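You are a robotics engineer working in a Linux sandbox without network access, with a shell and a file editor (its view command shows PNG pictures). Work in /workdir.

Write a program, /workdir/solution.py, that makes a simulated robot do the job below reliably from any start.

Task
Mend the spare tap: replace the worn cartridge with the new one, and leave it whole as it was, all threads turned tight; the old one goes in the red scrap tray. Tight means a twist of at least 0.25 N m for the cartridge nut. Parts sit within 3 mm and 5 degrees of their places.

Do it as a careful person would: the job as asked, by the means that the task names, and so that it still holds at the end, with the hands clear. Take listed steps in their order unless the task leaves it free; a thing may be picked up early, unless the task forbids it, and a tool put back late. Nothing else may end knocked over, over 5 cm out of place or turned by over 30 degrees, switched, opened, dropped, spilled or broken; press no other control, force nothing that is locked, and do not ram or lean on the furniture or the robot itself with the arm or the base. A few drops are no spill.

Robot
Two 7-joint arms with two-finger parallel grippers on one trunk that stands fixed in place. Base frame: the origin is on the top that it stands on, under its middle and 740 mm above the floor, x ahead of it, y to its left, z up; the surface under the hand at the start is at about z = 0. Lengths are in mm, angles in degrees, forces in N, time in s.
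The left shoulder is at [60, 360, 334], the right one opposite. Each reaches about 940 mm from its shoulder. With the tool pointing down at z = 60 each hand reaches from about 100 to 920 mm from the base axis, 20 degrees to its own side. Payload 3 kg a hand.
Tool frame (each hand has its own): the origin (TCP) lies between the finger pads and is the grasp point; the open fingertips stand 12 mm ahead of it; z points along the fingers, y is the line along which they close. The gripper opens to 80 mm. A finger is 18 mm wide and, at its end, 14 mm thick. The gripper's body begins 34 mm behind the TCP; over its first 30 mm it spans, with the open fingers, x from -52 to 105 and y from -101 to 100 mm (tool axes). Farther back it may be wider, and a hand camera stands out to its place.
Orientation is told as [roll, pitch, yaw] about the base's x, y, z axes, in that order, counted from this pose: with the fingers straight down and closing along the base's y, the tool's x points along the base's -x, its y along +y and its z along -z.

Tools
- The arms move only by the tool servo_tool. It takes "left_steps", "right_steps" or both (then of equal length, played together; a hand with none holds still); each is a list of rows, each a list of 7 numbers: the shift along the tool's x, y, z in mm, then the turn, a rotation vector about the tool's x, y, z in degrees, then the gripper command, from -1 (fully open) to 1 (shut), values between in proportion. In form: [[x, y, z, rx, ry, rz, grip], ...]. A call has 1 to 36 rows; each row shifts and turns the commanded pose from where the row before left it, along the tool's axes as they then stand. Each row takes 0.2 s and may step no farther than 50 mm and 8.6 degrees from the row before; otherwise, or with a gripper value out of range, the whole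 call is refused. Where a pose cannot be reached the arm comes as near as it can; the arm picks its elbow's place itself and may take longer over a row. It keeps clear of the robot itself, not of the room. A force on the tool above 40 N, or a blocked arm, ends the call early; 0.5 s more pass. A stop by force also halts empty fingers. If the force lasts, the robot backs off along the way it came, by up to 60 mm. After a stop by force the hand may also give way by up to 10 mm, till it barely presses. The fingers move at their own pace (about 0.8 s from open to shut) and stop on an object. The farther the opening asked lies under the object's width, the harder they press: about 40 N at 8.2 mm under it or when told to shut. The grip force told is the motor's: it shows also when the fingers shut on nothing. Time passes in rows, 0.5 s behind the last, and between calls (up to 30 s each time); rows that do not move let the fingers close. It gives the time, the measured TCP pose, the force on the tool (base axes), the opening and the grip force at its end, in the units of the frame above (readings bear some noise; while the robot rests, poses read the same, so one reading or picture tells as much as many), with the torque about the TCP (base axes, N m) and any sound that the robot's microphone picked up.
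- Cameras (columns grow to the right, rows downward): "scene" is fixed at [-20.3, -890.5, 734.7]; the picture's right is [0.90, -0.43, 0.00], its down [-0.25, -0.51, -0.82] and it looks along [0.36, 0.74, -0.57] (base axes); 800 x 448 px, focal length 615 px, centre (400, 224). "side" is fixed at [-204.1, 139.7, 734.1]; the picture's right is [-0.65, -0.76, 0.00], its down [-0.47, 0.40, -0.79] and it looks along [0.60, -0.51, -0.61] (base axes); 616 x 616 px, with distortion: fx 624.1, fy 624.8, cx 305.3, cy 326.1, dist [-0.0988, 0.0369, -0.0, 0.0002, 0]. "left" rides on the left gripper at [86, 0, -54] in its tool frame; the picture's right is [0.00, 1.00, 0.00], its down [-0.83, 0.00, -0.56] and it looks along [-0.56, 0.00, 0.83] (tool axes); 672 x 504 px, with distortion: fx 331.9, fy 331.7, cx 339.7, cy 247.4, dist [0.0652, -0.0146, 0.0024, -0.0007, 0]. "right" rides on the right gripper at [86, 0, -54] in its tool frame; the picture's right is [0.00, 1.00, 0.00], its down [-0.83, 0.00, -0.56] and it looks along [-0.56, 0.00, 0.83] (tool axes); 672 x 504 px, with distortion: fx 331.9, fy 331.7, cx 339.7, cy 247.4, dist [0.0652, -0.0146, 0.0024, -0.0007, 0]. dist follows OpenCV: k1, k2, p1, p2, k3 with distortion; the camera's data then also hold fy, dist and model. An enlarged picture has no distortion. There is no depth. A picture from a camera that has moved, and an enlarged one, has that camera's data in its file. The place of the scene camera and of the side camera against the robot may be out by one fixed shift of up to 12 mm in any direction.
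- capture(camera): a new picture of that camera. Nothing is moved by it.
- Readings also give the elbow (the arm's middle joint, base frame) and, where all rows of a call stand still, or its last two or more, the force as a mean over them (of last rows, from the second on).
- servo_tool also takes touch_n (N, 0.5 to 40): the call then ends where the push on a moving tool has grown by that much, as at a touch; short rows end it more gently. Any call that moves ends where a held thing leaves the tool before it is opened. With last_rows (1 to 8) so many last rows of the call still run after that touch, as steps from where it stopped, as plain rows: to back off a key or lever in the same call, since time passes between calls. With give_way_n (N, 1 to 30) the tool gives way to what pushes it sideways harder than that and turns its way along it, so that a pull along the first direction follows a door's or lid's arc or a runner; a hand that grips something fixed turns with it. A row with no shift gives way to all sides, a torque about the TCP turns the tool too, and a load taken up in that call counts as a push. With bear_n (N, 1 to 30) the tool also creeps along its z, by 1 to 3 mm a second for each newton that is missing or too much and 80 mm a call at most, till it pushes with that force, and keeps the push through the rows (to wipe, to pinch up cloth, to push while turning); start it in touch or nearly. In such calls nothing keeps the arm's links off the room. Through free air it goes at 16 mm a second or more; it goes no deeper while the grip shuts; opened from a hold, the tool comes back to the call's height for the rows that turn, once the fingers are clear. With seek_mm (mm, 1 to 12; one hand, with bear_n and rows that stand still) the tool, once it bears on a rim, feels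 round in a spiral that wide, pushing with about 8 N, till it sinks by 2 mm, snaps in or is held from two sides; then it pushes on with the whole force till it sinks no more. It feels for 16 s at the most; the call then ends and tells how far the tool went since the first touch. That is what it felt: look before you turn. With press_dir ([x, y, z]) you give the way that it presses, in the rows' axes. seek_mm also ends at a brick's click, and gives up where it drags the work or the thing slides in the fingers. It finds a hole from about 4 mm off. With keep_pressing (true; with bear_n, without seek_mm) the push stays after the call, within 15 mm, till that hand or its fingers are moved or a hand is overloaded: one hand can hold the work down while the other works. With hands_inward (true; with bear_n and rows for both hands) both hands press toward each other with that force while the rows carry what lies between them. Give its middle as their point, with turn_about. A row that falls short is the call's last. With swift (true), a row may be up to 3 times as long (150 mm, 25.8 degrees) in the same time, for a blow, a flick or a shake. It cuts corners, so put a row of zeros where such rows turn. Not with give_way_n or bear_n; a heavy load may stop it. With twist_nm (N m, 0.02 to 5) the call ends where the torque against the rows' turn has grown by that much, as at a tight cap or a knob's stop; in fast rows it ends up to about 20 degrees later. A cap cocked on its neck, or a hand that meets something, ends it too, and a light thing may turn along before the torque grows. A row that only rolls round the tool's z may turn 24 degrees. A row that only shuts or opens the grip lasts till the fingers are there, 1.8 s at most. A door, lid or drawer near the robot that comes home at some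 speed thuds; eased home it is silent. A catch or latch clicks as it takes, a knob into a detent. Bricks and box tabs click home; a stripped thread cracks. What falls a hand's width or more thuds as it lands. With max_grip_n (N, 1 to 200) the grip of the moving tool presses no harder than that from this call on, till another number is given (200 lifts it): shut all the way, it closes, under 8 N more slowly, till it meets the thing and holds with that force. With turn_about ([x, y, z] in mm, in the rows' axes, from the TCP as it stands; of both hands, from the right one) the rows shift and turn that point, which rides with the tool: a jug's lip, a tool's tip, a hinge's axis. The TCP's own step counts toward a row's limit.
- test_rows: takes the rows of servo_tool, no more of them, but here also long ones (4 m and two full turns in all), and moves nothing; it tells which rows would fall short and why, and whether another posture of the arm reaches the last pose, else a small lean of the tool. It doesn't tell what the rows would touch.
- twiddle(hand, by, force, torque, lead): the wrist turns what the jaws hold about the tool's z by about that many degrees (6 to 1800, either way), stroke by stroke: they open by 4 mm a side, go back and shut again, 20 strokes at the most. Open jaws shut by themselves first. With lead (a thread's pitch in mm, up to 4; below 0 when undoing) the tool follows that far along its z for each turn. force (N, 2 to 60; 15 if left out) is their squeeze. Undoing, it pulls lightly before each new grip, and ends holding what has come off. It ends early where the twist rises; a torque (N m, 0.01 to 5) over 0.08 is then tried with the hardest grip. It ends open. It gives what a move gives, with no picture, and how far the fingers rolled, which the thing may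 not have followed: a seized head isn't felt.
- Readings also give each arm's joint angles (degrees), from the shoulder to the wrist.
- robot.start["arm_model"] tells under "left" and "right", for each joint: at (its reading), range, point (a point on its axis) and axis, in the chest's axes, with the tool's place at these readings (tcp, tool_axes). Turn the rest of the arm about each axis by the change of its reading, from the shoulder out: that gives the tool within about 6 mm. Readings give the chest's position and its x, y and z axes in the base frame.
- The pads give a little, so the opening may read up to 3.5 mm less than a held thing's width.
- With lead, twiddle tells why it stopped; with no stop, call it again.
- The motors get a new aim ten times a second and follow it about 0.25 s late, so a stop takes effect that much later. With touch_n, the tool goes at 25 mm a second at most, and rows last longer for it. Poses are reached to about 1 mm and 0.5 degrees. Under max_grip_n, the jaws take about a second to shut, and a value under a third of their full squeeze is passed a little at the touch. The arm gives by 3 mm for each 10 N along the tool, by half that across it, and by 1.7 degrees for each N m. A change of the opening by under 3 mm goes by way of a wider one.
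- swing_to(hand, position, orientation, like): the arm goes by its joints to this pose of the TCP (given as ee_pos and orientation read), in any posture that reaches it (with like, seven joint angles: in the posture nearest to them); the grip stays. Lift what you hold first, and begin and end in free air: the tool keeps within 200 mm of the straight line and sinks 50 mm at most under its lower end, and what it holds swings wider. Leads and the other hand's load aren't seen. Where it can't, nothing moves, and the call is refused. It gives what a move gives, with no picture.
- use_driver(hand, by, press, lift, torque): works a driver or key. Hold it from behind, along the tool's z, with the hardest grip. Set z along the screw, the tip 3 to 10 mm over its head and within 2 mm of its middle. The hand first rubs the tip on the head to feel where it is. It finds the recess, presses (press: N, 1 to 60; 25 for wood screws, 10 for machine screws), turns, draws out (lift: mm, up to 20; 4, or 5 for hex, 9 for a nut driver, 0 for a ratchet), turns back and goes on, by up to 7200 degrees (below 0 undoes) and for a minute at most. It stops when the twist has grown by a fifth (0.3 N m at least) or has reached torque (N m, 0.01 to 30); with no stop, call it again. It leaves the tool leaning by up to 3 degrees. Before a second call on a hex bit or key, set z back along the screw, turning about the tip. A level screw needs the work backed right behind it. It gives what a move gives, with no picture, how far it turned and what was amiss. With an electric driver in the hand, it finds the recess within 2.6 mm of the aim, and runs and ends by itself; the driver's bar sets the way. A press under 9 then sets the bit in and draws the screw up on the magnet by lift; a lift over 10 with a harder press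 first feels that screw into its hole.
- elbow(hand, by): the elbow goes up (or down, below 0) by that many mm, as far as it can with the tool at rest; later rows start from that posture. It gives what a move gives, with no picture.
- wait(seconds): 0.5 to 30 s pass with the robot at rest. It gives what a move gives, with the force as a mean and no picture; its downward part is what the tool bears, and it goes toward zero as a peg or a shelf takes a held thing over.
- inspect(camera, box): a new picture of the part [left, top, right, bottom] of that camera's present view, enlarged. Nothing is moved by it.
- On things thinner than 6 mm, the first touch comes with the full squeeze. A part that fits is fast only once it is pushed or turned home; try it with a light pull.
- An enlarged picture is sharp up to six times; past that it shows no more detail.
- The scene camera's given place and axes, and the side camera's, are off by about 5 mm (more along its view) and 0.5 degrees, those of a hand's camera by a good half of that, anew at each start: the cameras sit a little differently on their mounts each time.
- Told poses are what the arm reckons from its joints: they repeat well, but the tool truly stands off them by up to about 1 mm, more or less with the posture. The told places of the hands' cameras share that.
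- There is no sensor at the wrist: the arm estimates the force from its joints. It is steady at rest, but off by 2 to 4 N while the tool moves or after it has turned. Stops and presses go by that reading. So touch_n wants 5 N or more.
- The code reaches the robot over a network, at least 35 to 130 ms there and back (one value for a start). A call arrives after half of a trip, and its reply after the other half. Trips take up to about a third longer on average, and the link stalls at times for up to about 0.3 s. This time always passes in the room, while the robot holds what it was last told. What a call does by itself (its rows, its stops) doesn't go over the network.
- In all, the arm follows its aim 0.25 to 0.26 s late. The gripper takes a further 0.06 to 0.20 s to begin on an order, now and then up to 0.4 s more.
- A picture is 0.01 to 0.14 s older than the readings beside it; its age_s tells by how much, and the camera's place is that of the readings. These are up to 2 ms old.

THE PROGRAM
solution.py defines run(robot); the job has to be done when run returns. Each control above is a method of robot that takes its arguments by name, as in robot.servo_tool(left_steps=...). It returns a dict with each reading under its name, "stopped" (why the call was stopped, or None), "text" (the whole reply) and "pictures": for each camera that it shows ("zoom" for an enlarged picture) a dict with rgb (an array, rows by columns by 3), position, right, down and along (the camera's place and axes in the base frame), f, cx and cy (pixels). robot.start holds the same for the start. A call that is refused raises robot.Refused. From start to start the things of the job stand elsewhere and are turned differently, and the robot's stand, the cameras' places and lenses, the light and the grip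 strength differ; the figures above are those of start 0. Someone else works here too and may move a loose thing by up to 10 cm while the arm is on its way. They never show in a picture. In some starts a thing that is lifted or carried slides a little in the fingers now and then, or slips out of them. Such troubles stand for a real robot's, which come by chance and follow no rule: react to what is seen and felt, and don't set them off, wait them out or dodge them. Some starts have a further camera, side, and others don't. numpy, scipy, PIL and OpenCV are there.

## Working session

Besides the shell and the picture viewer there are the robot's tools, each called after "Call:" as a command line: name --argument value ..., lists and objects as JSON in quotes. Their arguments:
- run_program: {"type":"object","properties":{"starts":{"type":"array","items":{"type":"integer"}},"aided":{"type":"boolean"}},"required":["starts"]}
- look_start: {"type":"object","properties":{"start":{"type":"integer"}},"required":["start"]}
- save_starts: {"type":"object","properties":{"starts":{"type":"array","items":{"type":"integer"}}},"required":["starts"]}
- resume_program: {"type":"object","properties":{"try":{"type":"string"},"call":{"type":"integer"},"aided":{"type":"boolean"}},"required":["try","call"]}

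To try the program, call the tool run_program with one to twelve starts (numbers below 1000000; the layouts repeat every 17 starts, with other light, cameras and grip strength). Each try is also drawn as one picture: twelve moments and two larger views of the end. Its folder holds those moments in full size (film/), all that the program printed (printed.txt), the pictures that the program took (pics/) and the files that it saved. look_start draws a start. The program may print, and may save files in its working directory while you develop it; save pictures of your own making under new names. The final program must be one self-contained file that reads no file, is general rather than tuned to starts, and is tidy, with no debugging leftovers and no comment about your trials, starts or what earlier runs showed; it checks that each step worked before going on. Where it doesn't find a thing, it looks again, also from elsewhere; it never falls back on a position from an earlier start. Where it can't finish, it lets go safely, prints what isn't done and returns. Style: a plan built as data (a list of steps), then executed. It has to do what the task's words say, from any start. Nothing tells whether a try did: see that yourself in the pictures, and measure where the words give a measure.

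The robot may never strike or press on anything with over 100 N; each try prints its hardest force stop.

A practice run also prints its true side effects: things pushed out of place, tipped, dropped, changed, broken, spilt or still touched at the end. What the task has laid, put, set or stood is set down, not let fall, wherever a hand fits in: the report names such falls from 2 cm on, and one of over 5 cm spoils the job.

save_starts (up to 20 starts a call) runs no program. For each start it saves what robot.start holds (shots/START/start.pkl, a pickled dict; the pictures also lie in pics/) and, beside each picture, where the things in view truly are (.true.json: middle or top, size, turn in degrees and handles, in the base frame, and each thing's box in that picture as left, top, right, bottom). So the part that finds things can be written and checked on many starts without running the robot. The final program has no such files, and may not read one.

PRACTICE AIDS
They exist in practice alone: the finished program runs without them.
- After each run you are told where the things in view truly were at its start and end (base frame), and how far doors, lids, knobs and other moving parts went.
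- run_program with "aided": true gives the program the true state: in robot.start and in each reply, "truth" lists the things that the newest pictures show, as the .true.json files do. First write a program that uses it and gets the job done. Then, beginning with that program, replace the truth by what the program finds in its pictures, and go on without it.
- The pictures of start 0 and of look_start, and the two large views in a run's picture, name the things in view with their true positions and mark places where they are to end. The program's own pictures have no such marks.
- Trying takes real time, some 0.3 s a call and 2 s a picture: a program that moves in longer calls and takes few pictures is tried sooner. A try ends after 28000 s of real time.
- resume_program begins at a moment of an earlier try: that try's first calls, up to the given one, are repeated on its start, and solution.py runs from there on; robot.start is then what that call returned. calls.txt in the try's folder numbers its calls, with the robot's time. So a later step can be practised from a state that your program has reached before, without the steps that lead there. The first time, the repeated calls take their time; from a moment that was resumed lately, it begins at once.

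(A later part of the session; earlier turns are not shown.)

Call:
run_program --starts '[3,8,9,11,14]' --aided true

```text
start 3: the program ran to its end; ended at 1627 s after 1099 calls; force stops 0; side effects: tp worn was dropped, not set down; picture: runs/036_start3/film.png
truly, at the start (base frame, mm): new cartridge middle [305.0, -112.0, 33.0], turned -67.0 degrees; tap dome middle [285.0, -250.0, 84.0], turned -90.0 degrees; spare tap lever middle [313.0, -250.0, 121.0], turned -90.0 degrees; red scrap tray top [403.0, -178.0, 4.0], turned 95.0 degrees; pink baby bottle middle [440.0, -601.0, 53.0], turned -105.0 degrees; blue baby bottle middle [350.0, -601.0, 53.0], turned -80.0 degrees; leaflet middle [592.0, -256.0, 133.0], turned -88.0 degrees; yellow baby bottle middle [260.0, -601.0, 53.0], turned -70.0 degrees; teal baby t-shirt middle [489.0, 98.0, 25.0], its own corners (two of the hem, then the upper outer ends) [[540.0, 158.0, 6.0], [534.0, 133.0, 5.0], [573.0, 80.0, 9.0], [473.0, 136.0, 10.0]], the middle of its top edge [441.0, 92.0, 9.0], 29% lying open; scrap tray middle [403.0, -178.0, 13.0], turned -85.0 degrees; laundry tray middle [405.0, 95.0, 18.0], turned -90.0 degrees; orange baby t-shirt middle [315.0, 109.0, 23.0], its own corners (two of the hem, then the upper outer ends) [[318.0, 94.0, 9.0], [325.0, 112.0, 5.0], [257.0, 169.0, 5.0], [395.0, 114.0, 5.0]], the middle of its top edge [303.0, 9.0, 6.0], 29% lying open
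truly, at the end (base frame, mm): new cartridge middle [284.0, -250.0, 91.0], turned -91.0 degrees; tap dome middle [285.0, -250.0, 84.0], turned 176.0 degrees; spare tap lever middle [313.0, -250.0, 121.0], turned -91.0 degrees; worn cartridge middle [395.0, -180.0, 37.0], turned 66.0 degrees; red scrap tray top [395.0, -179.0, 4.0], turned 96.0 degrees; leaflet middle [592.0, -256.0, 133.0], turned -88.0 degrees; scrap tray middle [395.0, -179.0, 13.0], turned -84.0 degrees; teal baby t-shirt middle [489.0, 101.0, 25.0], its own corners (two of the hem, then the upper outer ends) [[540.0, 161.0, 6.0], [534.0, 136.0, 5.0], [574.0, 81.0, 9.0], [473.0, 139.0, 10.0]], the middle of its top edge [441.0, 95.0, 9.0], 29% lying open
The tap is mended.

start 8: the program ran to its end; ended at 1113 s after 884 calls; force stops 0; side effects: none; picture: runs/036_start8/film.png
truly, at the start (base frame, mm): new cartridge middle [223.0, -35.0, 33.0], turned 61.0 degrees; tap dome middle [285.0, -200.0, 84.0], turned -90.0 degrees; spare tap lever middle [313.0, -200.0, 121.0], turned -90.0 degrees; red scrap tray top [393.0, -86.0, 4.0], turned -62.0 degrees; leaflet middle [597.0, -230.0, 133.0], turned -92.0 degrees; pink baby bottle middle [440.0, -551.0, 53.0], turned -105.0 degrees; teal baby t-shirt middle [489.0, 148.0, 25.0], its own corners (two of the hem, then the upper outer ends) [[540.0, 208.0, 6.0], [534.0, 183.0, 5.0], [573.0, 130.0, 9.0], [473.0, 186.0, 10.0]], the middle of its top edge [441.0, 142.0, 9.0], 29% lying open; blue baby bottle middle [350.0, -551.0, 53.0], turned -80.0 degrees; scrap tray middle [393.0, -86.0, 13.0], turned 118.0 degrees; laundry tray middle [405.0, 145.0, 18.0], turned -90.0 degrees; yellow baby bottle middle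 [260.0, -551.0, 53.0], turned -70.0 degrees; orange baby t-shirt middle [315.0, 159.0, 23.0], its own corners (two of the hem, then the upper outer ends) [[318.0, 144.0, 9.0], [325.0, 162.0, 5.0], [257.0, 219.0, 5.0], [395.0, 164.0, 5.0]], the middle of its top edge [303.0, 59.0, 6.0], 29% lying open; bottle nipple middle [285.0, -651.0, 19.0], turned -90.0 degrees
truly, at the end (base frame, mm): new cartridge middle [284.0, -200.0, 91.0], turned -90.0 degrees; tap dome middle [285.0, -200.0, 84.0], turned -78.0 degrees; spare tap lever middle [313.0, -200.0, 121.0], turned -90.0 degrees; worn cartridge middle [393.0, -84.0, 37.0], turned -90.0 degrees; red scrap tray top [393.0, -86.0, 4.0], turned -62.0 degrees; leaflet middle [597.0, -230.0, 133.0], turned -92.0 degrees; scrap tray middle [393.0, -86.0, 13.0], turned 118.0 degrees; teal baby t-shirt middle [489.0, 148.0, 25.0], its own corners (two of the hem, then the upper outer ends) [[540.0, 208.0, 6.0], [534.0, 183.0, 5.0], [573.0, 130.0, 9.0], [473.0, 186.0, 10.0]], the middle of its top edge [441.0, 142.0, 9.0], 29% lying open; laundry tray middle [405.0, 145.0, 18.0], turned -90.0 degrees
The tap is mended.

start 9: the program ran to its end; ended at 765 s after 449 calls; force stops 0; side effects: none; picture: runs/036_start9/film.png
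truly, at the start (base frame, mm): new cartridge middle [221.0, -102.0, 33.0], turned -133.0 degrees; tap dome middle [285.0, -200.0, 84.0], turned -90.0 degrees; spare tap lever middle [313.0, -200.0, 121.0], turned -90.0 degrees; red scrap tray top [373.0, -60.0, 4.0], turned 59.0 degrees; pink baby bottle middle [440.0, -551.0, 53.0], turned -105.0 degrees; blue baby bottle middle [350.0, -551.0, 53.0], turned -80.0 degrees; leaflet middle [594.0, -219.0, 133.0], turned -91.0 degrees; yellow baby bottle middle [260.0, -551.0, 53.0], turned -70.0 degrees; scrap tray middle [373.0, -60.0, 13.0], turned -121.0 degrees; bottle nipple middle [285.0, -651.0, 19.0], turned -90.0 degrees; teal baby t-shirt middle [489.0, 148.0, 25.0], its own corners (two of the hem, then the upper outer ends) [[540.0, 208.0, 6.0], [534.0, 183.0, 5.0], [573.0, 130.0, 9.0], [473.0, 186.0, 10.0]], the middle of its top edge [441.0, 142.0, 9.0], 29% lying open; laundry tray middle [405.0, 145.0, 18.0], turned -90.0 degrees; bottle nipple middle [285.0, -726.0, 19.0], turned -90.0 degrees; leaflet middle [624.0, -786.0, 133.0], turned -90.0 degrees; orange baby t-shirt middle [315.0, 159.0, 23.0], its own corners (two of the hem, then the upper outer ends) [[318.0, 144.0, 9.0], [325.0, 162.0, 5.0], [257.0, 219.0, 5.0], [395.0, 164.0, 5.0]], the middle of its top edge [303.0, 59.0, 6.0], 29% lying open; bottle holder middle [400.0, -786.0, 18.0], turned -90.0 degrees
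truly, at the end (base frame, mm): new cartridge middle [284.0, -200.0, 91.0], turned -90.0 degrees; tap dome middle [285.0, -200.0, 84.0], turned -138.0 degrees; spare tap lever middle [313.0, -200.0, 121.0], turned -91.0 degrees; worn cartridge middle [374.0, -61.0, 37.0], turned -90.0 degrees; red scrap tray top [373.0, -60.0, 4.0], turned 59.0 degrees; leaflet middle [594.0, -219.0, 133.0], turned -91.0 degrees; scrap tray middle [373.0, -60.0, 13.0], turned -121.0 degrees; teal baby t-shirt middle [489.0, 148.0, 25.0], its own corners (two of the hem, then the upper outer ends) [[540.0, 208.0, 6.0], [534.0, 183.0, 5.0], [573.0, 130.0, 9.0], [473.0, 186.0, 10.0]], the middle of its top edge [441.0, 142.0, 9.0], 29% lying open; laundry tray middle [405.0, 145.0, 18.0], turned -90.0 degrees; orange baby t-shirt middle [315.0, 159.0, 23.0], its own corners (two of the hem, then the upper outer ends) [[318.0, 144.0, 9.0], [325.0, 162.0, 5.0], [257.0, 219.0, 5.0], [395.0, 164.0, 5.0]], the middle of its top edge [303.0, 59.0, 6.0], 29% lying open
The tap is mended.

start 11: the program ran to its end; ended at 829 s after 469 calls; force stops 0; side effects: none; picture: runs/036_start11/film.png
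truly, at the start (base frame, mm): new cartridge middle [114.0, -159.0, 33.0], turned 123.0 degrees; tap dome middle [235.0, -200.0, 84.0], turned -90.0 degrees; spare tap lever middle [263.0, -200.0, 121.0], turned -90.0 degrees; red scrap tray top [277.0, -49.0, 4.0], turned 97.0 degrees; leaflet middle [559.0, -229.0, 133.0], turned -89.0 degrees; pink baby bottle middle [390.0, -551.0, 53.0], turned -105.0 degrees; blue baby bottle middle [300.0, -551.0, 53.0], turned -80.0 degrees; scrap tray middle [277.0, -49.0, 13.0], turned -83.0 degrees; teal baby t-shirt middle [439.0, 148.0, 25.0], its own corners (two of the hem, then the upper outer ends) [[490.0, 208.0, 6.0], [484.0, 183.0, 5.0], [523.0, 130.0, 9.0], [423.0, 186.0, 10.0]], the middle of its top edge [391.0, 142.0, 9.0], 29% lying open; leaflet middle [574.0, -786.0, 133.0], turned -90.0 degrees; yellow baby bottle middle [210.0, -551.0, 53.0], turned -70.0 degrees
truly, at the end (base frame, mm): new cartridge middle [234.0, -200.0, 91.0], turned -89.0 degrees; tap dome middle [235.0, -200.0, 84.0], turned 140.0 degrees; spare tap lever middle [263.0, -200.0, 121.0], turned -90.0 degrees; worn cartridge middle [276.0, -49.0, 37.0], turned -85.0 degrees; red scrap tray top [277.0, -45.0, 4.0], turned 98.0 degrees; scrap tray middle [277.0, -45.0, 13.0], turned -82.0 degrees; leaflet middle [559.0, -229.0, 133.0], turned -89.0 degrees; orange baby t-shirt middle [265.0, 159.0, 23.0], its own corners (two of the hem, then the upper outer ends) [[268.0, 144.0, 9.0], [275.0, 162.0, 5.0], [207.0, 219.0, 5.0], [345.0, 164.0, 5.0]], the middle of its top edge [253.0, 59.0, 6.0], 29% lying open; laundry tray middle [355.0, 145.0, 18.0], turned -90.0 degrees; teal baby t-shirt middle [439.0, 148.0, 25.0], its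 own corners (two of the hem, then the upper outer ends) [[490.0, 208.0, 6.0], [484.0, 183.0, 5.0], [523.0, 130.0, 9.0], [423.0, 186.0, 10.0]], the middle of its top edge [391.0, 142.0, 9.0], 29% lying open
The tap is mended.

start 14: the program ran to its end; ended at 861 s after 502 calls; force stops 0; side effects: none; picture: runs/036_start14/film.png
truly, at the start (base frame, mm): new cartridge middle [228.0, -294.0, 33.0], turned -90.0 degrees; tap dome middle [285.0, -200.0, 84.0], turned -90.0 degrees; spare tap lever middle [313.0, -200.0, 121.0], turned -90.0 degrees; red scrap tray top [389.0, -123.0, 4.0], turned 98.0 degrees; pink baby bottle middle [440.0, -551.0, 53.0], turned -105.0 degrees; blue baby bottle middle [350.0, -551.0, 53.0], turned -80.0 degrees; leaflet middle [615.0, -230.0, 133.0], turned -88.0 degrees; scrap tray middle [389.0, -123.0, 13.0], turned -82.0 degrees; teal baby t-shirt middle [489.0, 148.0, 25.0], its own corners (two of the hem, then the upper outer ends) [[540.0, 208.0, 6.0], [534.0, 183.0, 5.0], [573.0, 130.0, 9.0], [473.0, 186.0, 10.0]], the middle of its top edge [441.0, 142.0, 9.0], 29% lying open; yellow baby bottle middle [260.0, -551.0, 53.0], turned -70.0 degrees; laundry tray middle [405.0, 145.0, 18.0], turned -90.0 degrees; orange baby t-shirt middle [315.0, 159.0, 23.0], its own corners (two of the hem, then the upper outer ends) [[318.0, 144.0, 9.0], [325.0, 162.0, 5.0], [257.0, 219.0, 5.0], [395.0, 164.0, 5.0]], the middle of its top edge [303.0, 59.0, 6.0], 29% lying open; leaflet middle [624.0, -786.0, 133.0], turned -90.0 degrees; bottle nipple middle [285.0, -651.0, 19.0], turned -90.0 degrees
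truly, at the end (base frame, mm): new cartridge middle [284.0, -200.0, 91.0], turned -89.0 degrees; tap dome middle [285.0, -200.0, 84.0], turned -89.0 degrees; spare tap lever middle [313.0, -200.0, 121.0], turned -89.0 degrees; worn cartridge middle [381.0, -123.0, 37.0], turned -84.0 degrees; red scrap tray top [381.0, -124.0, 4.0], turned 99.0 degrees; leaflet middle [617.0, -229.0, 133.0], turned -88.0 degrees; scrap tray middle [381.0, -124.0, 13.0], turned -81.0 degrees
The tap is mended.
```

```bash
cd /workdir && cat dev/build.sh && dev/build.sh final && wc -l solution.py && awk 'length>120' solution.py | head && grep -n -i "dev only\|debug\|truth\|open(" solution.py | head; diff -r src src_036 && echo same
```

```text
#!/bin/bash
cd /workdir; cat src/[a-h]_*.py > solution.py; [ "$1" = final ] || cat dev/tail.py $1 >> solution.py; python3 -m py_compile solution.py && wc -l solution.py
1709 solution.py
1709 solution.py
1034:    def is_in_the_open(self, place):
same
```

```bash
cd /workdir && sed -n 1,560p solution.py
```

```text
"""Mend the spare tap: strip it, swap its cartridge, and build it up again.

The left arm does the work and sees with its own hand camera; the right arm is
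turned out of the way. Poses are 4x4 matrices in the base frame, lengths are in
mm and angles in degrees. The job itself is the list PLAN at the end.
"""
import itertools
import math
import re
from contextlib import suppress
from dataclasses import dataclass
from functools import cache, cached_property
from typing import NamedTuple

import cv2
import numpy as np
from scipy.ndimage import gaussian_filter1d
from scipy.optimize import least_squares
from scipy.spatial import ConvexHull, cKDTree
from scipy.spatial.transform import Rotation


class Mishap(Exception):
    """Something went wrong that a fresh look and another attempt may put right."""


class Misplaced(Mishap):
    """A thing was found to stand elsewhere than thought, before any harm was done."""


class OutOfReach(Mishap):
    """The hand cannot get to where it is needed."""


class Unfinished(Exception):
    """A step of the plan cannot be done."""


# ---------------------------------------------------------------- poses

def shift(x=0.0, y=0.0, z=0.0):
    pose = np.eye(4)
    pose[:3, 3] = x, y, z
    return pose


def turn(roll=0.0, pitch=0.0, yaw=0.0):
    pose = np.eye(4)
    pose[:3, :3] = Rotation.from_euler("xyz", [roll, pitch, yaw], degrees=True).as_matrix()
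    return pose


DOWN = turn(pitch=180)
inverse = np.linalg.inv


def moved(pose, points):
    return np.asarray(points, float) @ pose[:3, :3].T + pose[:3, 3]


def length(vectors):
    return np.linalg.norm(vectors, axis=-1)


def unit(vectors):
    return vectors / np.maximum(length(vectors), 1e-9)[..., None]


def wrapped(angle, middle=0.0, period=360.0):
    return (angle - middle + period / 2) % period - period / 2 + middle


def bearing(vector):
    return math.degrees(math.atan2(vector[1], vector[0]))


def tilt_of(pose):
    return math.degrees(math.acos(np.clip(pose[2, 2], -1, 1)))


def raised(pose, height):
    return shift(z=height) @ pose


def backed_off(tool, distance):
    return tool @ shift(z=-distance)


def screw(motion, about=(0, 0, 0)):
    """A small shift and a small turn (in radians) about a point, as a pose."""
    pose = shift(*np.add(about, motion[:3]))
    pose[:3, :3] = Rotation.from_rotvec(motion[3:]).as_matrix()
    return pose @ shift(*np.negative(about))


def span(half, step):
    return np.arange(-half, half + step / 2, step)


def lattice(xs, ys, zs):
    return np.array(list(itertools.product(xs, ys, zs)), float)


def cheapest_first(entries):
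    return sorted(entries, key=lambda entry: entry[0])


def tool_pose(position, yaw, lean=0.0):
    """Fingers down; a lean above 0 swings them toward the camera's side."""
    return shift(*position) @ turn(pitch=lean, yaw=yaw) @ DOWN


def tool_coordinates(pose):
    """x, y, z, roll, pitch and yaw of a tool pose, the yaw within the wrist's range."""
    roll, pitch, yaw = Rotation.from_matrix((pose @ DOWN)[:3, :3]).as_euler("xyz", degrees=True)
    return np.array([*pose[:3, 3], roll, pitch, wrapped(yaw, WRIST_MIDDLE)])


def tool_yaw(pose):
    return tool_coordinates(pose)[5]


def glide(start, end, step=40.0, eased=True):
    """Tool poses on the straight way from start to end, one for each row."""
    first, last = tool_coordinates(start), tool_coordinates(end)
    rows = max(length((last - first)[:3]) / step, length((last - first)[3:]) / 7.5, 1e-3)
    shares = np.linspace(0, 1, math.ceil(rows * (math.pi / 2 if eased else 1)) + 1)[1:]
    if eased:
        shares = (1 - np.cos(math.pi * shares)) / 2
    return [shift(*c[:3]) @ turn(*c[3:]) @ DOWN for c in first + np.outer(shares, last - first)]


# ---------------------------------------------------------------- shapes

class Lathe:
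    """A solid of revolution about z. Its (radius, z) outline runs anticlockwise."""

    CELL, RIM = 0.2, 4.0

    def __init__(self, *outline, at=np.eye(4)):
        self.at = at
        self.corners = np.array(outline, float)
        self.sides = np.roll(self.corners, -1, axis=0) - self.corners
        self.normals = unit(self.sides[:, ::-1] * [1, -1])
        self.low = np.array([0, self.corners[:, 1].min() - self.RIM])
        self.high = self.corners.max(axis=0) + self.RIM
        columns, rows = np.round((self.high - self.low) / self.CELL).astype(int) + 1
        solid = np.zeros((rows, columns), np.uint8)
        cv2.fillPoly(solid, [np.round((self.corners - self.low) / self.CELL).astype(np.int32)], 1)
        self.field = self.CELL * (cv2.distanceTransform(1 - solid, cv2.DIST_L2, 5)
                                  - cv2.distanceTransform(solid, cv2.DIST_L2, 5))

    def distance(self, points):
        flat = np.stack([np.hypot(points[..., 0], points[..., 1]), points[..., 2]], axis=-1)
        near = np.clip(flat, self.low, self.high)
        cell = np.round((near - self.low) / self.CELL).astype(int)
        return self.field[cell[..., 1], cell[..., 0]] + length(flat - near)

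    @staticmethod
    def spun(flat, angles):
        """Points or directions (radius, z) set round the axis at these angles."""
        radius, z, angles = np.broadcast_arrays(flat[..., 0], flat[..., 1], angles)
        return np.stack([radius * np.cos(angles), radius * np.sin(angles), z], axis=-1)

    def surface(self, spacing):
        for corner, side in zip(self.corners, self.sides):
            for flat in corner + np.outer(shares_of(length(side), spacing), side):
                if flat[0] > 0:
                    yield self.spun(flat, math.tau * shares_of(math.tau * flat[0], spacing))

    def lines(self, eye, spacing):
        """Points and tangents of the creases and silhouettes that an eye might see."""
        for i, (corner, side, normal) in enumerate(zip(self.corners, self.sides, self.normals)):
            if corner[0] > 0:
                angles = math.tau * shares_of(math.tau * corner[0], spacing)
                ring = self.spun(corner, angles)
                before, after = (np.sum(self.spun(n, angles) * (eye - ring), axis=1) > 0
                                 for n in (self.normals[i - 1], normal))
                keep = before | after if self.normals[i - 1] @ normal < 0.78 else before != after
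                yield ring[keep], self.spun(np.array([1, 0]), angles[keep] + math.pi / 2)
            if normal[0] > 0.05:
                reach = corner[0] - normal[1] * (eye[2] - corner[1]) / normal[0]
                if abs(reach) < length(eye[:2]):
                    flat = corner + np.outer(shares_of(length(side), spacing), side)
                    for sign in (-1, 1):
                        angle = math.atan2(eye[1], eye[0]) + sign * math.acos(reach / length(eye[:2]))
                        yield self.spun(flat, angle), self.spun(unit(side) + 0 * flat, angle)


class Block:
    """A box between two opposite corners."""

    def __init__(self, low, high, at=np.eye(4)):
        self.at = at @ shift(*np.add(low, high) / 2)
        self.half = np.abs(np.subtract(high, low)) / 2

    def distance(self, points):
        beyond = np.abs(points) - self.half
        return length(np.maximum(beyond, 0)) + np.minimum(beyond.max(axis=-1), 0)

    def surface(self, spacing):
        steps = [np.linspace(-h, h, math.ceil(2 * h / spacing) + 1) for h in self.half]
        grid = np.stack(np.meshgrid(*steps), axis=-1).reshape(-1, 3)
        yield grid[self.distance(grid) > -1e-6]

    def lines(self, eye, spacing):
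        for axis, signs in itertools.product(range(3), itertools.product((-1, 1), repeat=2)):
            tangent = np.eye(3)[axis]
            along = (2 * shares_of(2 * self.half[axis], spacing) - 1) * self.half[axis]
            points = np.insert(signs, axis, 0) * self.half + np.outer(along, tangent)
            yield points, tangent + 0 * points


def shares_of(extent, spacing):
    count = max(1, round(extent / spacing))
    return (np.arange(count) + 0.5) / count


class Shape:
    """A rigid body made of lathes, blocks and other shapes."""

    def __init__(self, *pieces, at=np.eye(4)):
        self.at = at
        self.pieces = [(piece, inverse(piece.at)) for piece in pieces]

    def distance(self, points):
        """How far each point is outside the body; below 0 within it."""
        return np.min([piece.distance(moved(back, points)) for piece, back in self.pieces], axis=0)

    def surface(self, spacing):
        return [moved(piece.at, points) for piece, _ in self.pieces for points in piece.surface(spacing)]

    @cached_property
    def cloud(self):
        return np.vstack(self.surface(4.0))

    @cached_property
    def hull(self):
        return self.cloud[ConvexHull(self.cloud).vertices]

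    @cached_property
    def middle(self):
        return (self.cloud.min(axis=0) + self.cloud.max(axis=0)) / 2

    @cached_property
    def radius(self):
        return length(self.cloud - self.middle).max()

    def lines(self, eye, spacing):
        return [(moved(piece.at, points), tangents @ piece.at[:3, :3].T) for piece, back in self.pieces
                for points, tangents in piece.lines(moved(back, eye), spacing)]

    def hides(self, points, eye):
        """For each point, whether the body lies between it and the eye."""
        rays, reach = unit(eye - points), length(eye - points)
        travelled = np.full(len(points), 1.0)
        hidden = np.zeros(len(points), bool)
        live = np.flatnonzero(length(np.cross(self.middle - points, rays)) < self.radius)
        while len(live):
            gap = self.distance(points[live] + rays[live] * travelled[live, None])
            hidden[live] = gap < -0.45
            travelled[live] += np.maximum(gap, 1.0)
            live = live[~hidden[live] & (travelled[live] < reach[live] - 45)]
        return hidden


def lowest(shape, pose):
    return moved(pose, shape.hull)[:, 2].min()


def mismatch(shape, pose, other_pose):
    return length(moved(pose, shape.hull) - moved(other_pose, shape.hull)).max()


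def clearance(shape, pose, points):
    near = points[length(points - moved(pose, shape.middle)) < shape.radius + 30]
    return shape.distance(moved(inverse(pose), near)).min(initial=30.0)


def has_room(shape, pose, others):
    """Whether a body at this pose would keep out of the table and the other bodies."""
    points = moved(pose, shape.cloud[::3])
    depths = np.min([points[:, 2] + 2] + [body.distance(moved(inverse(at), points)) for body, at in others], axis=0)
    return np.mean(depths < -3) < 0.05


def settled(shape, pose, floor):
    """How a body comes to rest on a floor from this pose: upright, on its side or upside down."""
    axis = unit(np.cross(pose[:3, 2], (0, 0, 1))) * math.radians(wrapped(tilt_of(pose), period=90))
    pose = screw([0, 0, 0, *axis], moved(pose, shape.middle)) @ pose
    return raised(pose, floor - lowest(shape, pose))


# ---------------------------------------------------------------- the robot and the things

OWN_SHOULDER, IDLE_SHOULDER = np.array([60.0, 360.0]), np.array([60.0, -360.0])
WRIST_MIDDLE = -115.0
FULLY_OPEN = 80.0
CAMERA = (86.0, 0.0, -54.0)
MOST_SLANT = 58.0
WRIST = Shape(Lathe((0, -75), (45, -75), (60, -40), (60, 40), (45, 75), (0, 75), at=shift(88, 0, -210) @ turn(roll=90)))


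@cache
def finger_shapes(opening):
    inner = opening / 2
    return [Shape(block) for side in (-1, 1) for block in (
        Block((-9, side * inner, -10), (9, side * (inner + 14), 12)),
        Block((-11, side * inner, -34), (11, side * (inner + 26), -10)))]


@cache
def hand_shape(opening):
    return Shape(*finger_shapes(opening),
                 Block((-32, -101, -130), (32, 101, -34)),
                 Block((-52, -45, -130), (0, 45, -40)),
                 Block((60, -25, -110), (108, 25, -34)),
                 Block((-70, -70, -290), (70, 70, -130)))


def hand_and_wrist(tool, opening):
    """Their shapes and poses; the wrist stands out toward its own shoulder."""
    side = bearing(moved(inverse(tool), (*OWN_SHOULDER, tool[2, 3])))
    return [(hand_shape(opening), tool), (WRIST, tool @ turn(yaw=side))]


class Handhold(NamedTuple):
    point: tuple              # between the fingers, in the thing's frame
    width: float
    spacing: int = 15         # degrees between the directions in which they can shut on it
    endwise: bool = False     # they shut along the thing's axis, not across it
    short_by: float = 0.0     # how far the TCP stays behind the point

    @property
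    def is_round(self):
        return self.spacing < 90

    @property
    def opening(self):
        return min(self.width + 16, FULLY_OPEN)

    def grip(self, yaw, lean):
        """The tool's pose in the thing's frame."""
        tool = shift(*self.point) @ turn(roll=90 * self.endwise) @ tool_pose((0, 0, 0), yaw, lean)
        return backed_off(tool, self.short_by)


def by_the_ends(height, short_by):
    return Handhold((0, 0, height / 2), height, spacing=180, endwise=True, short_by=short_by)


ANY_TILT = tuple((tilt, 0) for tilt in (0, 15, 30, 50, 70, 90, 110, 130, 150, 165, 180))


@dataclass(eq=False)
class Thing:
    """A thing's own frame has its origin under its middle and its z along its axis."""
    name: str
    shape: Shape
    colour: tuple = None         # hue and least saturation; None for steel
    postures: tuple = ANY_TILT   # (tilt, spin about its axis) in which it may come to rest
    round: bool = False          # any turn about its axis will do
    snaps: bool = False          # it is held in the tap by a catch
    seat: float = 0.0            # height of its foot in the whole tap
    entry: float = 0.0           # height of its foot where it is just clear of the tap
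    handholds: tuple = ()        # it is put on the tap by the first

    @property
    def centre(self):
        """About where its weight is."""
        return self.shape.middle * (0.3, 0, 1)


TAP = Thing("tap", Shape(
    Block((-44, -44, 0), (44, 44, 11)), Block((-12, -68, 0), (12, 68, 3)),
    Lathe((0, 11), (31, 11), (31, 14), (27.5, 15), (27.5, 62), (21, 62), (21, 84), (18.5, 84), (18.5, 58), (0, 58)),
    Lathe((0, 0), (10.5, 0), (10.5, 88), (0, 88), at=shift(20, 0, 38) @ turn(pitch=74)),
    Lathe((0, 43), (10.5, 43), (10.5, 58), (7, 66), (0, 71), at=shift(110))))
TRAY_FLOOR = 4.0
TRAY = Thing("scrap tray", Shape(
    Block((-50, -50, 0), (50, 50, TRAY_FLOOR)),
    *(Block((46, -50, 0), (50, 50, 25), at=turn(yaw=yaw)) for yaw in (0, 90, 180, 270))),
    colour=(8, 0.27))
DOTS = np.array([(0, 7, 25.3), (0, -7, 25.3)])
LEVER = Thing("lever", Shape(
    Lathe((0, 0), (19, 0), (19, 14.7), (0, 14.7)), Lathe((0, 14.7), (19, 14.7), (18.8, 20.7), (16, 25), (0, 25)),
    Block((17, -6.5, 16.7), (72.4, 6.5, 21.6)),
    *(Lathe((0, -5), (2.75, -5), (2.75, 0), (0, 0), at=shift(*dot)) for dot in DOTS)),
    postures=((0, 0), (17, 0), (90, 80), (90, -80), (180, 0)),
    snaps=True, seat=108, entry=124,
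    handholds=(Handhold((0, 0, 16), 38), Handhold((50, 0, 19), 13, spacing=180), Handhold((0, 0, -3), 38),
               by_the_ends(25, 12), Handhold((50, 0, 19), 5, spacing=180, endwise=True)))
DOME = Thing("dome", Shape(
    Lathe((26, 0), (27.65, 0), (27.65, 35), (26.3, 39.5), (23, 42.8), (18.5, 44.3), (13.4, 44.3), (13.4, 42.3),
          (18, 42.3), (22, 41), (25, 38), (26, 35))),
    round=True, snaps=True, seat=62, entry=124,
    handholds=(Handhold((0, 0, 31.5), 55), Handhold((0, 0, 10), 55), by_the_ends(44, 24)))
NUT_RIM = Handhold((0, 0, 18.5), 49)
NUT = Thing("cartridge nut", Shape(
    Lathe((22, 0), (24.5, 0), (24.5, 20), (24, 23), (12.7, 23), (12.7, 21), (22, 21))),
    colour=(-73, 0.45), round=True, seat=74, entry=124,
    handholds=(NUT_RIM, Handhold((0, 0, -2), 49), by_the_ends(23, 22)))
CARTRIDGE = Shape(
    Lathe((0, 0), (17.5, 0), (17.5, 35.7), (12.1, 35.7), (12.1, 47), (11, 48), (0, 48)),
    Block((-4.5, -4.5, 48), (4.5, 4.5, 65.5)), Block((-20.4, -3.8, 12), (-17, 3.8, 30)))
STEM = Handhold((0, 0, 62), 9, spacing=90)
CARTRIDGE_HOLDS = (STEM, Handhold((0, 0, 52), 24), Handhold((0, 0, 30), 35), by_the_ends(65.5, 3))
WORN = Thing("worn cartridge", CARTRIDGE, colour=(-42, 0.09), seat=58, entry=84, handholds=CARTRIDGE_HOLDS)
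NEW = Thing("new cartridge", CARTRIDGE, colour=(122, 0.3), seat=58, entry=84, handholds=CARTRIDGE_HOLDS)

THREAD_PITCH, THREAD_TURNS = 2.0, 3.0
THREAD_LENGTH = THREAD_PITCH * THREAD_TURNS
LEAST_TWIST, PROVING_TWIST, MOST_TWIST = 0.25, 0.4, 1.3   # N m
WRIST_GIVE = 1.7                                          # degrees for each N m


# ---------------------------------------------------------------- seeing

# A thing counts as seen when this share of its outline is found: where it is expected, and anywhere else.
SURE, VERY_SURE = 0.55, 0.68


def blurred(image, sigma):
    return cv2.GaussianBlur(np.asarray(image, np.float32), (0, 0), sigma)


def widened(image, by):
    return cv2.dilate(np.asarray(image, np.float32), np.ones((2 * by + 1,) * 2, np.uint8))


def level_grid(middle, half, cell):
    """A square of points on a level plane."""
    xs, ys = np.meshgrid(span(half, cell), span(half, cell))
    return np.dstack([xs, ys, 0 * xs]) + middle


def peaks(scores, count, apart):
    """Indices of the highest local maxima of a map."""
    tops = np.argwhere((scores == widened(scores, apart)) & (scores > 0))
    return [tuple(top) for top in tops[np.argsort(-scores[tuple(tops.T)])[:count]]]


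class Eye:
    """The left hand's camera, with the error of its mount and its colour cast."""

    def __init__(self, arm):
        self.arm = arm
        self.mount = np.eye(4)
        self.first = View(self, arm.robot.capture(camera="left")["pictures"]["left"], arm.pose, arm.width)
        self.cast = np.median(self.first.chroma[self.first.free == 0], axis=0)

    def look(self, point=None, radius=None):
        """A picture without distortion: of all in view, or enlarged about a point."""
        size = np.array(self.first.free.shape[::-1])
        middle = half = size / 2
        if point is not None:
            point = moved(self.first.tool @ inverse(self.arm.pose), point)
            half = half * min(1, radius / self.first.pixel_size(point) / half[1])
            middle = np.clip(self.first.pixels(point), half, size - half)
        reply = self.arm.robot.inspect(camera="left", box=[int(v) for v in (*middle - half, *middle + half)])
        return View(self, reply["pictures"]["zoom"], self.arm.pose, self.arm.width)


class View:
    """One picture from the hand camera, in logarithms of brightness."""

    def __init__(self, camera, picture, tool, opening):
        self.camera, self.tool = camera, tool
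        self.told = np.eye(4)
        self.told[:3] = np.transpose([picture[key] for key in ("right", "down", "along", "position")])
        self.focal, self.centre = picture["f"], np.array([picture["cx"], picture["cy"]]) - 0.5
        self.image = np.log(np.asarray(picture["rgb"], np.float32) + 12)
        self.remount()
        self.free = np.ones(self.image.shape[:2], np.float32)
        for finger in finger_shapes(round(opening)):
            self.cover(finger, tool)

    def remount(self):
        pose = self.told @ self.camera.mount
        self.eye, self.back = pose[:3, 3], inverse(pose)

    def pixels(self, points):
        local = moved(self.back, points)
        return self.focal * local[..., :2] / np.maximum(local[..., 2:], 1.0) + self.centre

    def pixel_size(self, point):
        return max(moved(self.back, point)[2], 30.0) / self.focal

    def sample(self, image, points):
        """The values of an image at a 2-D array of points."""
        return cv2.remap(image, self.pixels(points).astype(np.float32), None, cv2.INTER_LINEAR)

    def patch(self, shape, pose):
        """The pixels that a body takes up."""
        hull = cv2.convexHull(np.round(self.pixels(moved(pose, shape.cloud))).astype(np.int32))
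        return cv2.fillConvexPoly(np.zeros_like(self.free), hull, 1)

    def cover(self, shape, pose):
        """Leave a body's pixels out of all that follows."""
        self.free *= 1 - widened(self.patch(shape, pose), 3)

    def shows(self, points):
        return self.sample(self.free, points) > 0.99

    @property
    def chroma(self):
        smooth = blurred(self.image, 1.0)
        return smooth[..., ::2] - smooth[..., 1:2]

    def coloured_like(self, thing):
        chroma = self.chroma - self.camera.cast
        if thing.colour is None:
            return length(chroma) < 0.3
        hue, saturation = thing.colour
        return chroma @ turn(yaw=hue)[:2, 0] > np.maximum(saturation, 0.94 * length(chroma))

    @cached_property
    def noise(self):
        return 0.7 * np.median(length(gaussian_filter1d(cv2.blur(self.image, (1, 5)), 1.0, axis=1, order=1)))

    @cached_property
    def edges(self):
        """Each sharp edge as a vector of length up to 1 at twice its angle."""
        dy, dx = np.gradient(blurred(self.image, 1.0), axis=(0, 1))
        slope = np.sqrt((dx * dx + dy * dy).sum(axis=2))
        ridge = np.maximum(slope - blurred(slope, 2.5), 0) ** 2
        doubled = np.dstack([(dx * dx - dy * dy).sum(axis=2), (2 * dx * dy).sum(axis=2)])
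        return unit(doubled) * (ridge / (ridge + (1.5 * np.median(slope)) ** 2 + 1e-9))[..., None]

    def outline(self, shape, pose, others, spacing):
        """Points on the shape's visible edges, and the directions along these."""
        points, along = map(np.vstack, zip(*shape.lines(moved(inverse(pose), self.eye), spacing)))
        points, along = moved(pose, points), along @ pose[:3, :3].T
        seen = self.shows(points[None])[0] & (length(np.cross(along, unit(points - self.eye))) > 0.25)
        for body, at in [(shape, pose), *others]:
            seen[seen] = ~body.hides(moved(inverse(at), points[seen]), moved(inverse(at), self.eye))
        return points[seen], along[seen]

    def crossings(self, points, along, reach):
        """Looks across each edge point: gives the directions, the offsets and the strength of an edge at each."""
        pixel = self.pixel_size(points.mean(axis=0))
        across = unit(np.cross(along, points - self.eye))
        offsets = 0.7 * pixel * span(math.ceil(reach / (0.7 * pixel)) + 4, 1)
        lines = points[:, None] + across[:, None] * offsets[:, None]
        values = np.mean([self.sample(self.image, lines + along[:, None] * slide)
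                          for slide in span(1, 0.5) * max(0.7, pixel)], axis=0)
        slope = length(gaussian_filter1d(values, 1.4, axis=1, order=1, mode="nearest"))
        ridge = np.maximum(slope - gaussian_filter1d(slope, 4, axis=1), 0) ** 2
        is_peak = slope == cv2.dilate(slope, np.ones((1, 3), np.uint8))
        return across, offsets, is_peak * ridge / (ridge + (1.5 * self.noise) ** 2 + 1e-9)


def find_dots(views, middle, half, cell):
    """Pairs of a red and a blue dot like those on the lever, level with `middle`, the clearest first."""
    grid = level_grid(middle, half, cell)
    maps = []
    for view in views:
        warmth = view.sample(view.image, grid) @ np.float32([1, -0.3, -0.7])
        spots = blurred(warmth, 1.5 / cell) - blurred(warmth, 3.5 / cell)
        maps.append(spots * (blurred(view.shows(grid), 3 / cell) > 0.95))
```

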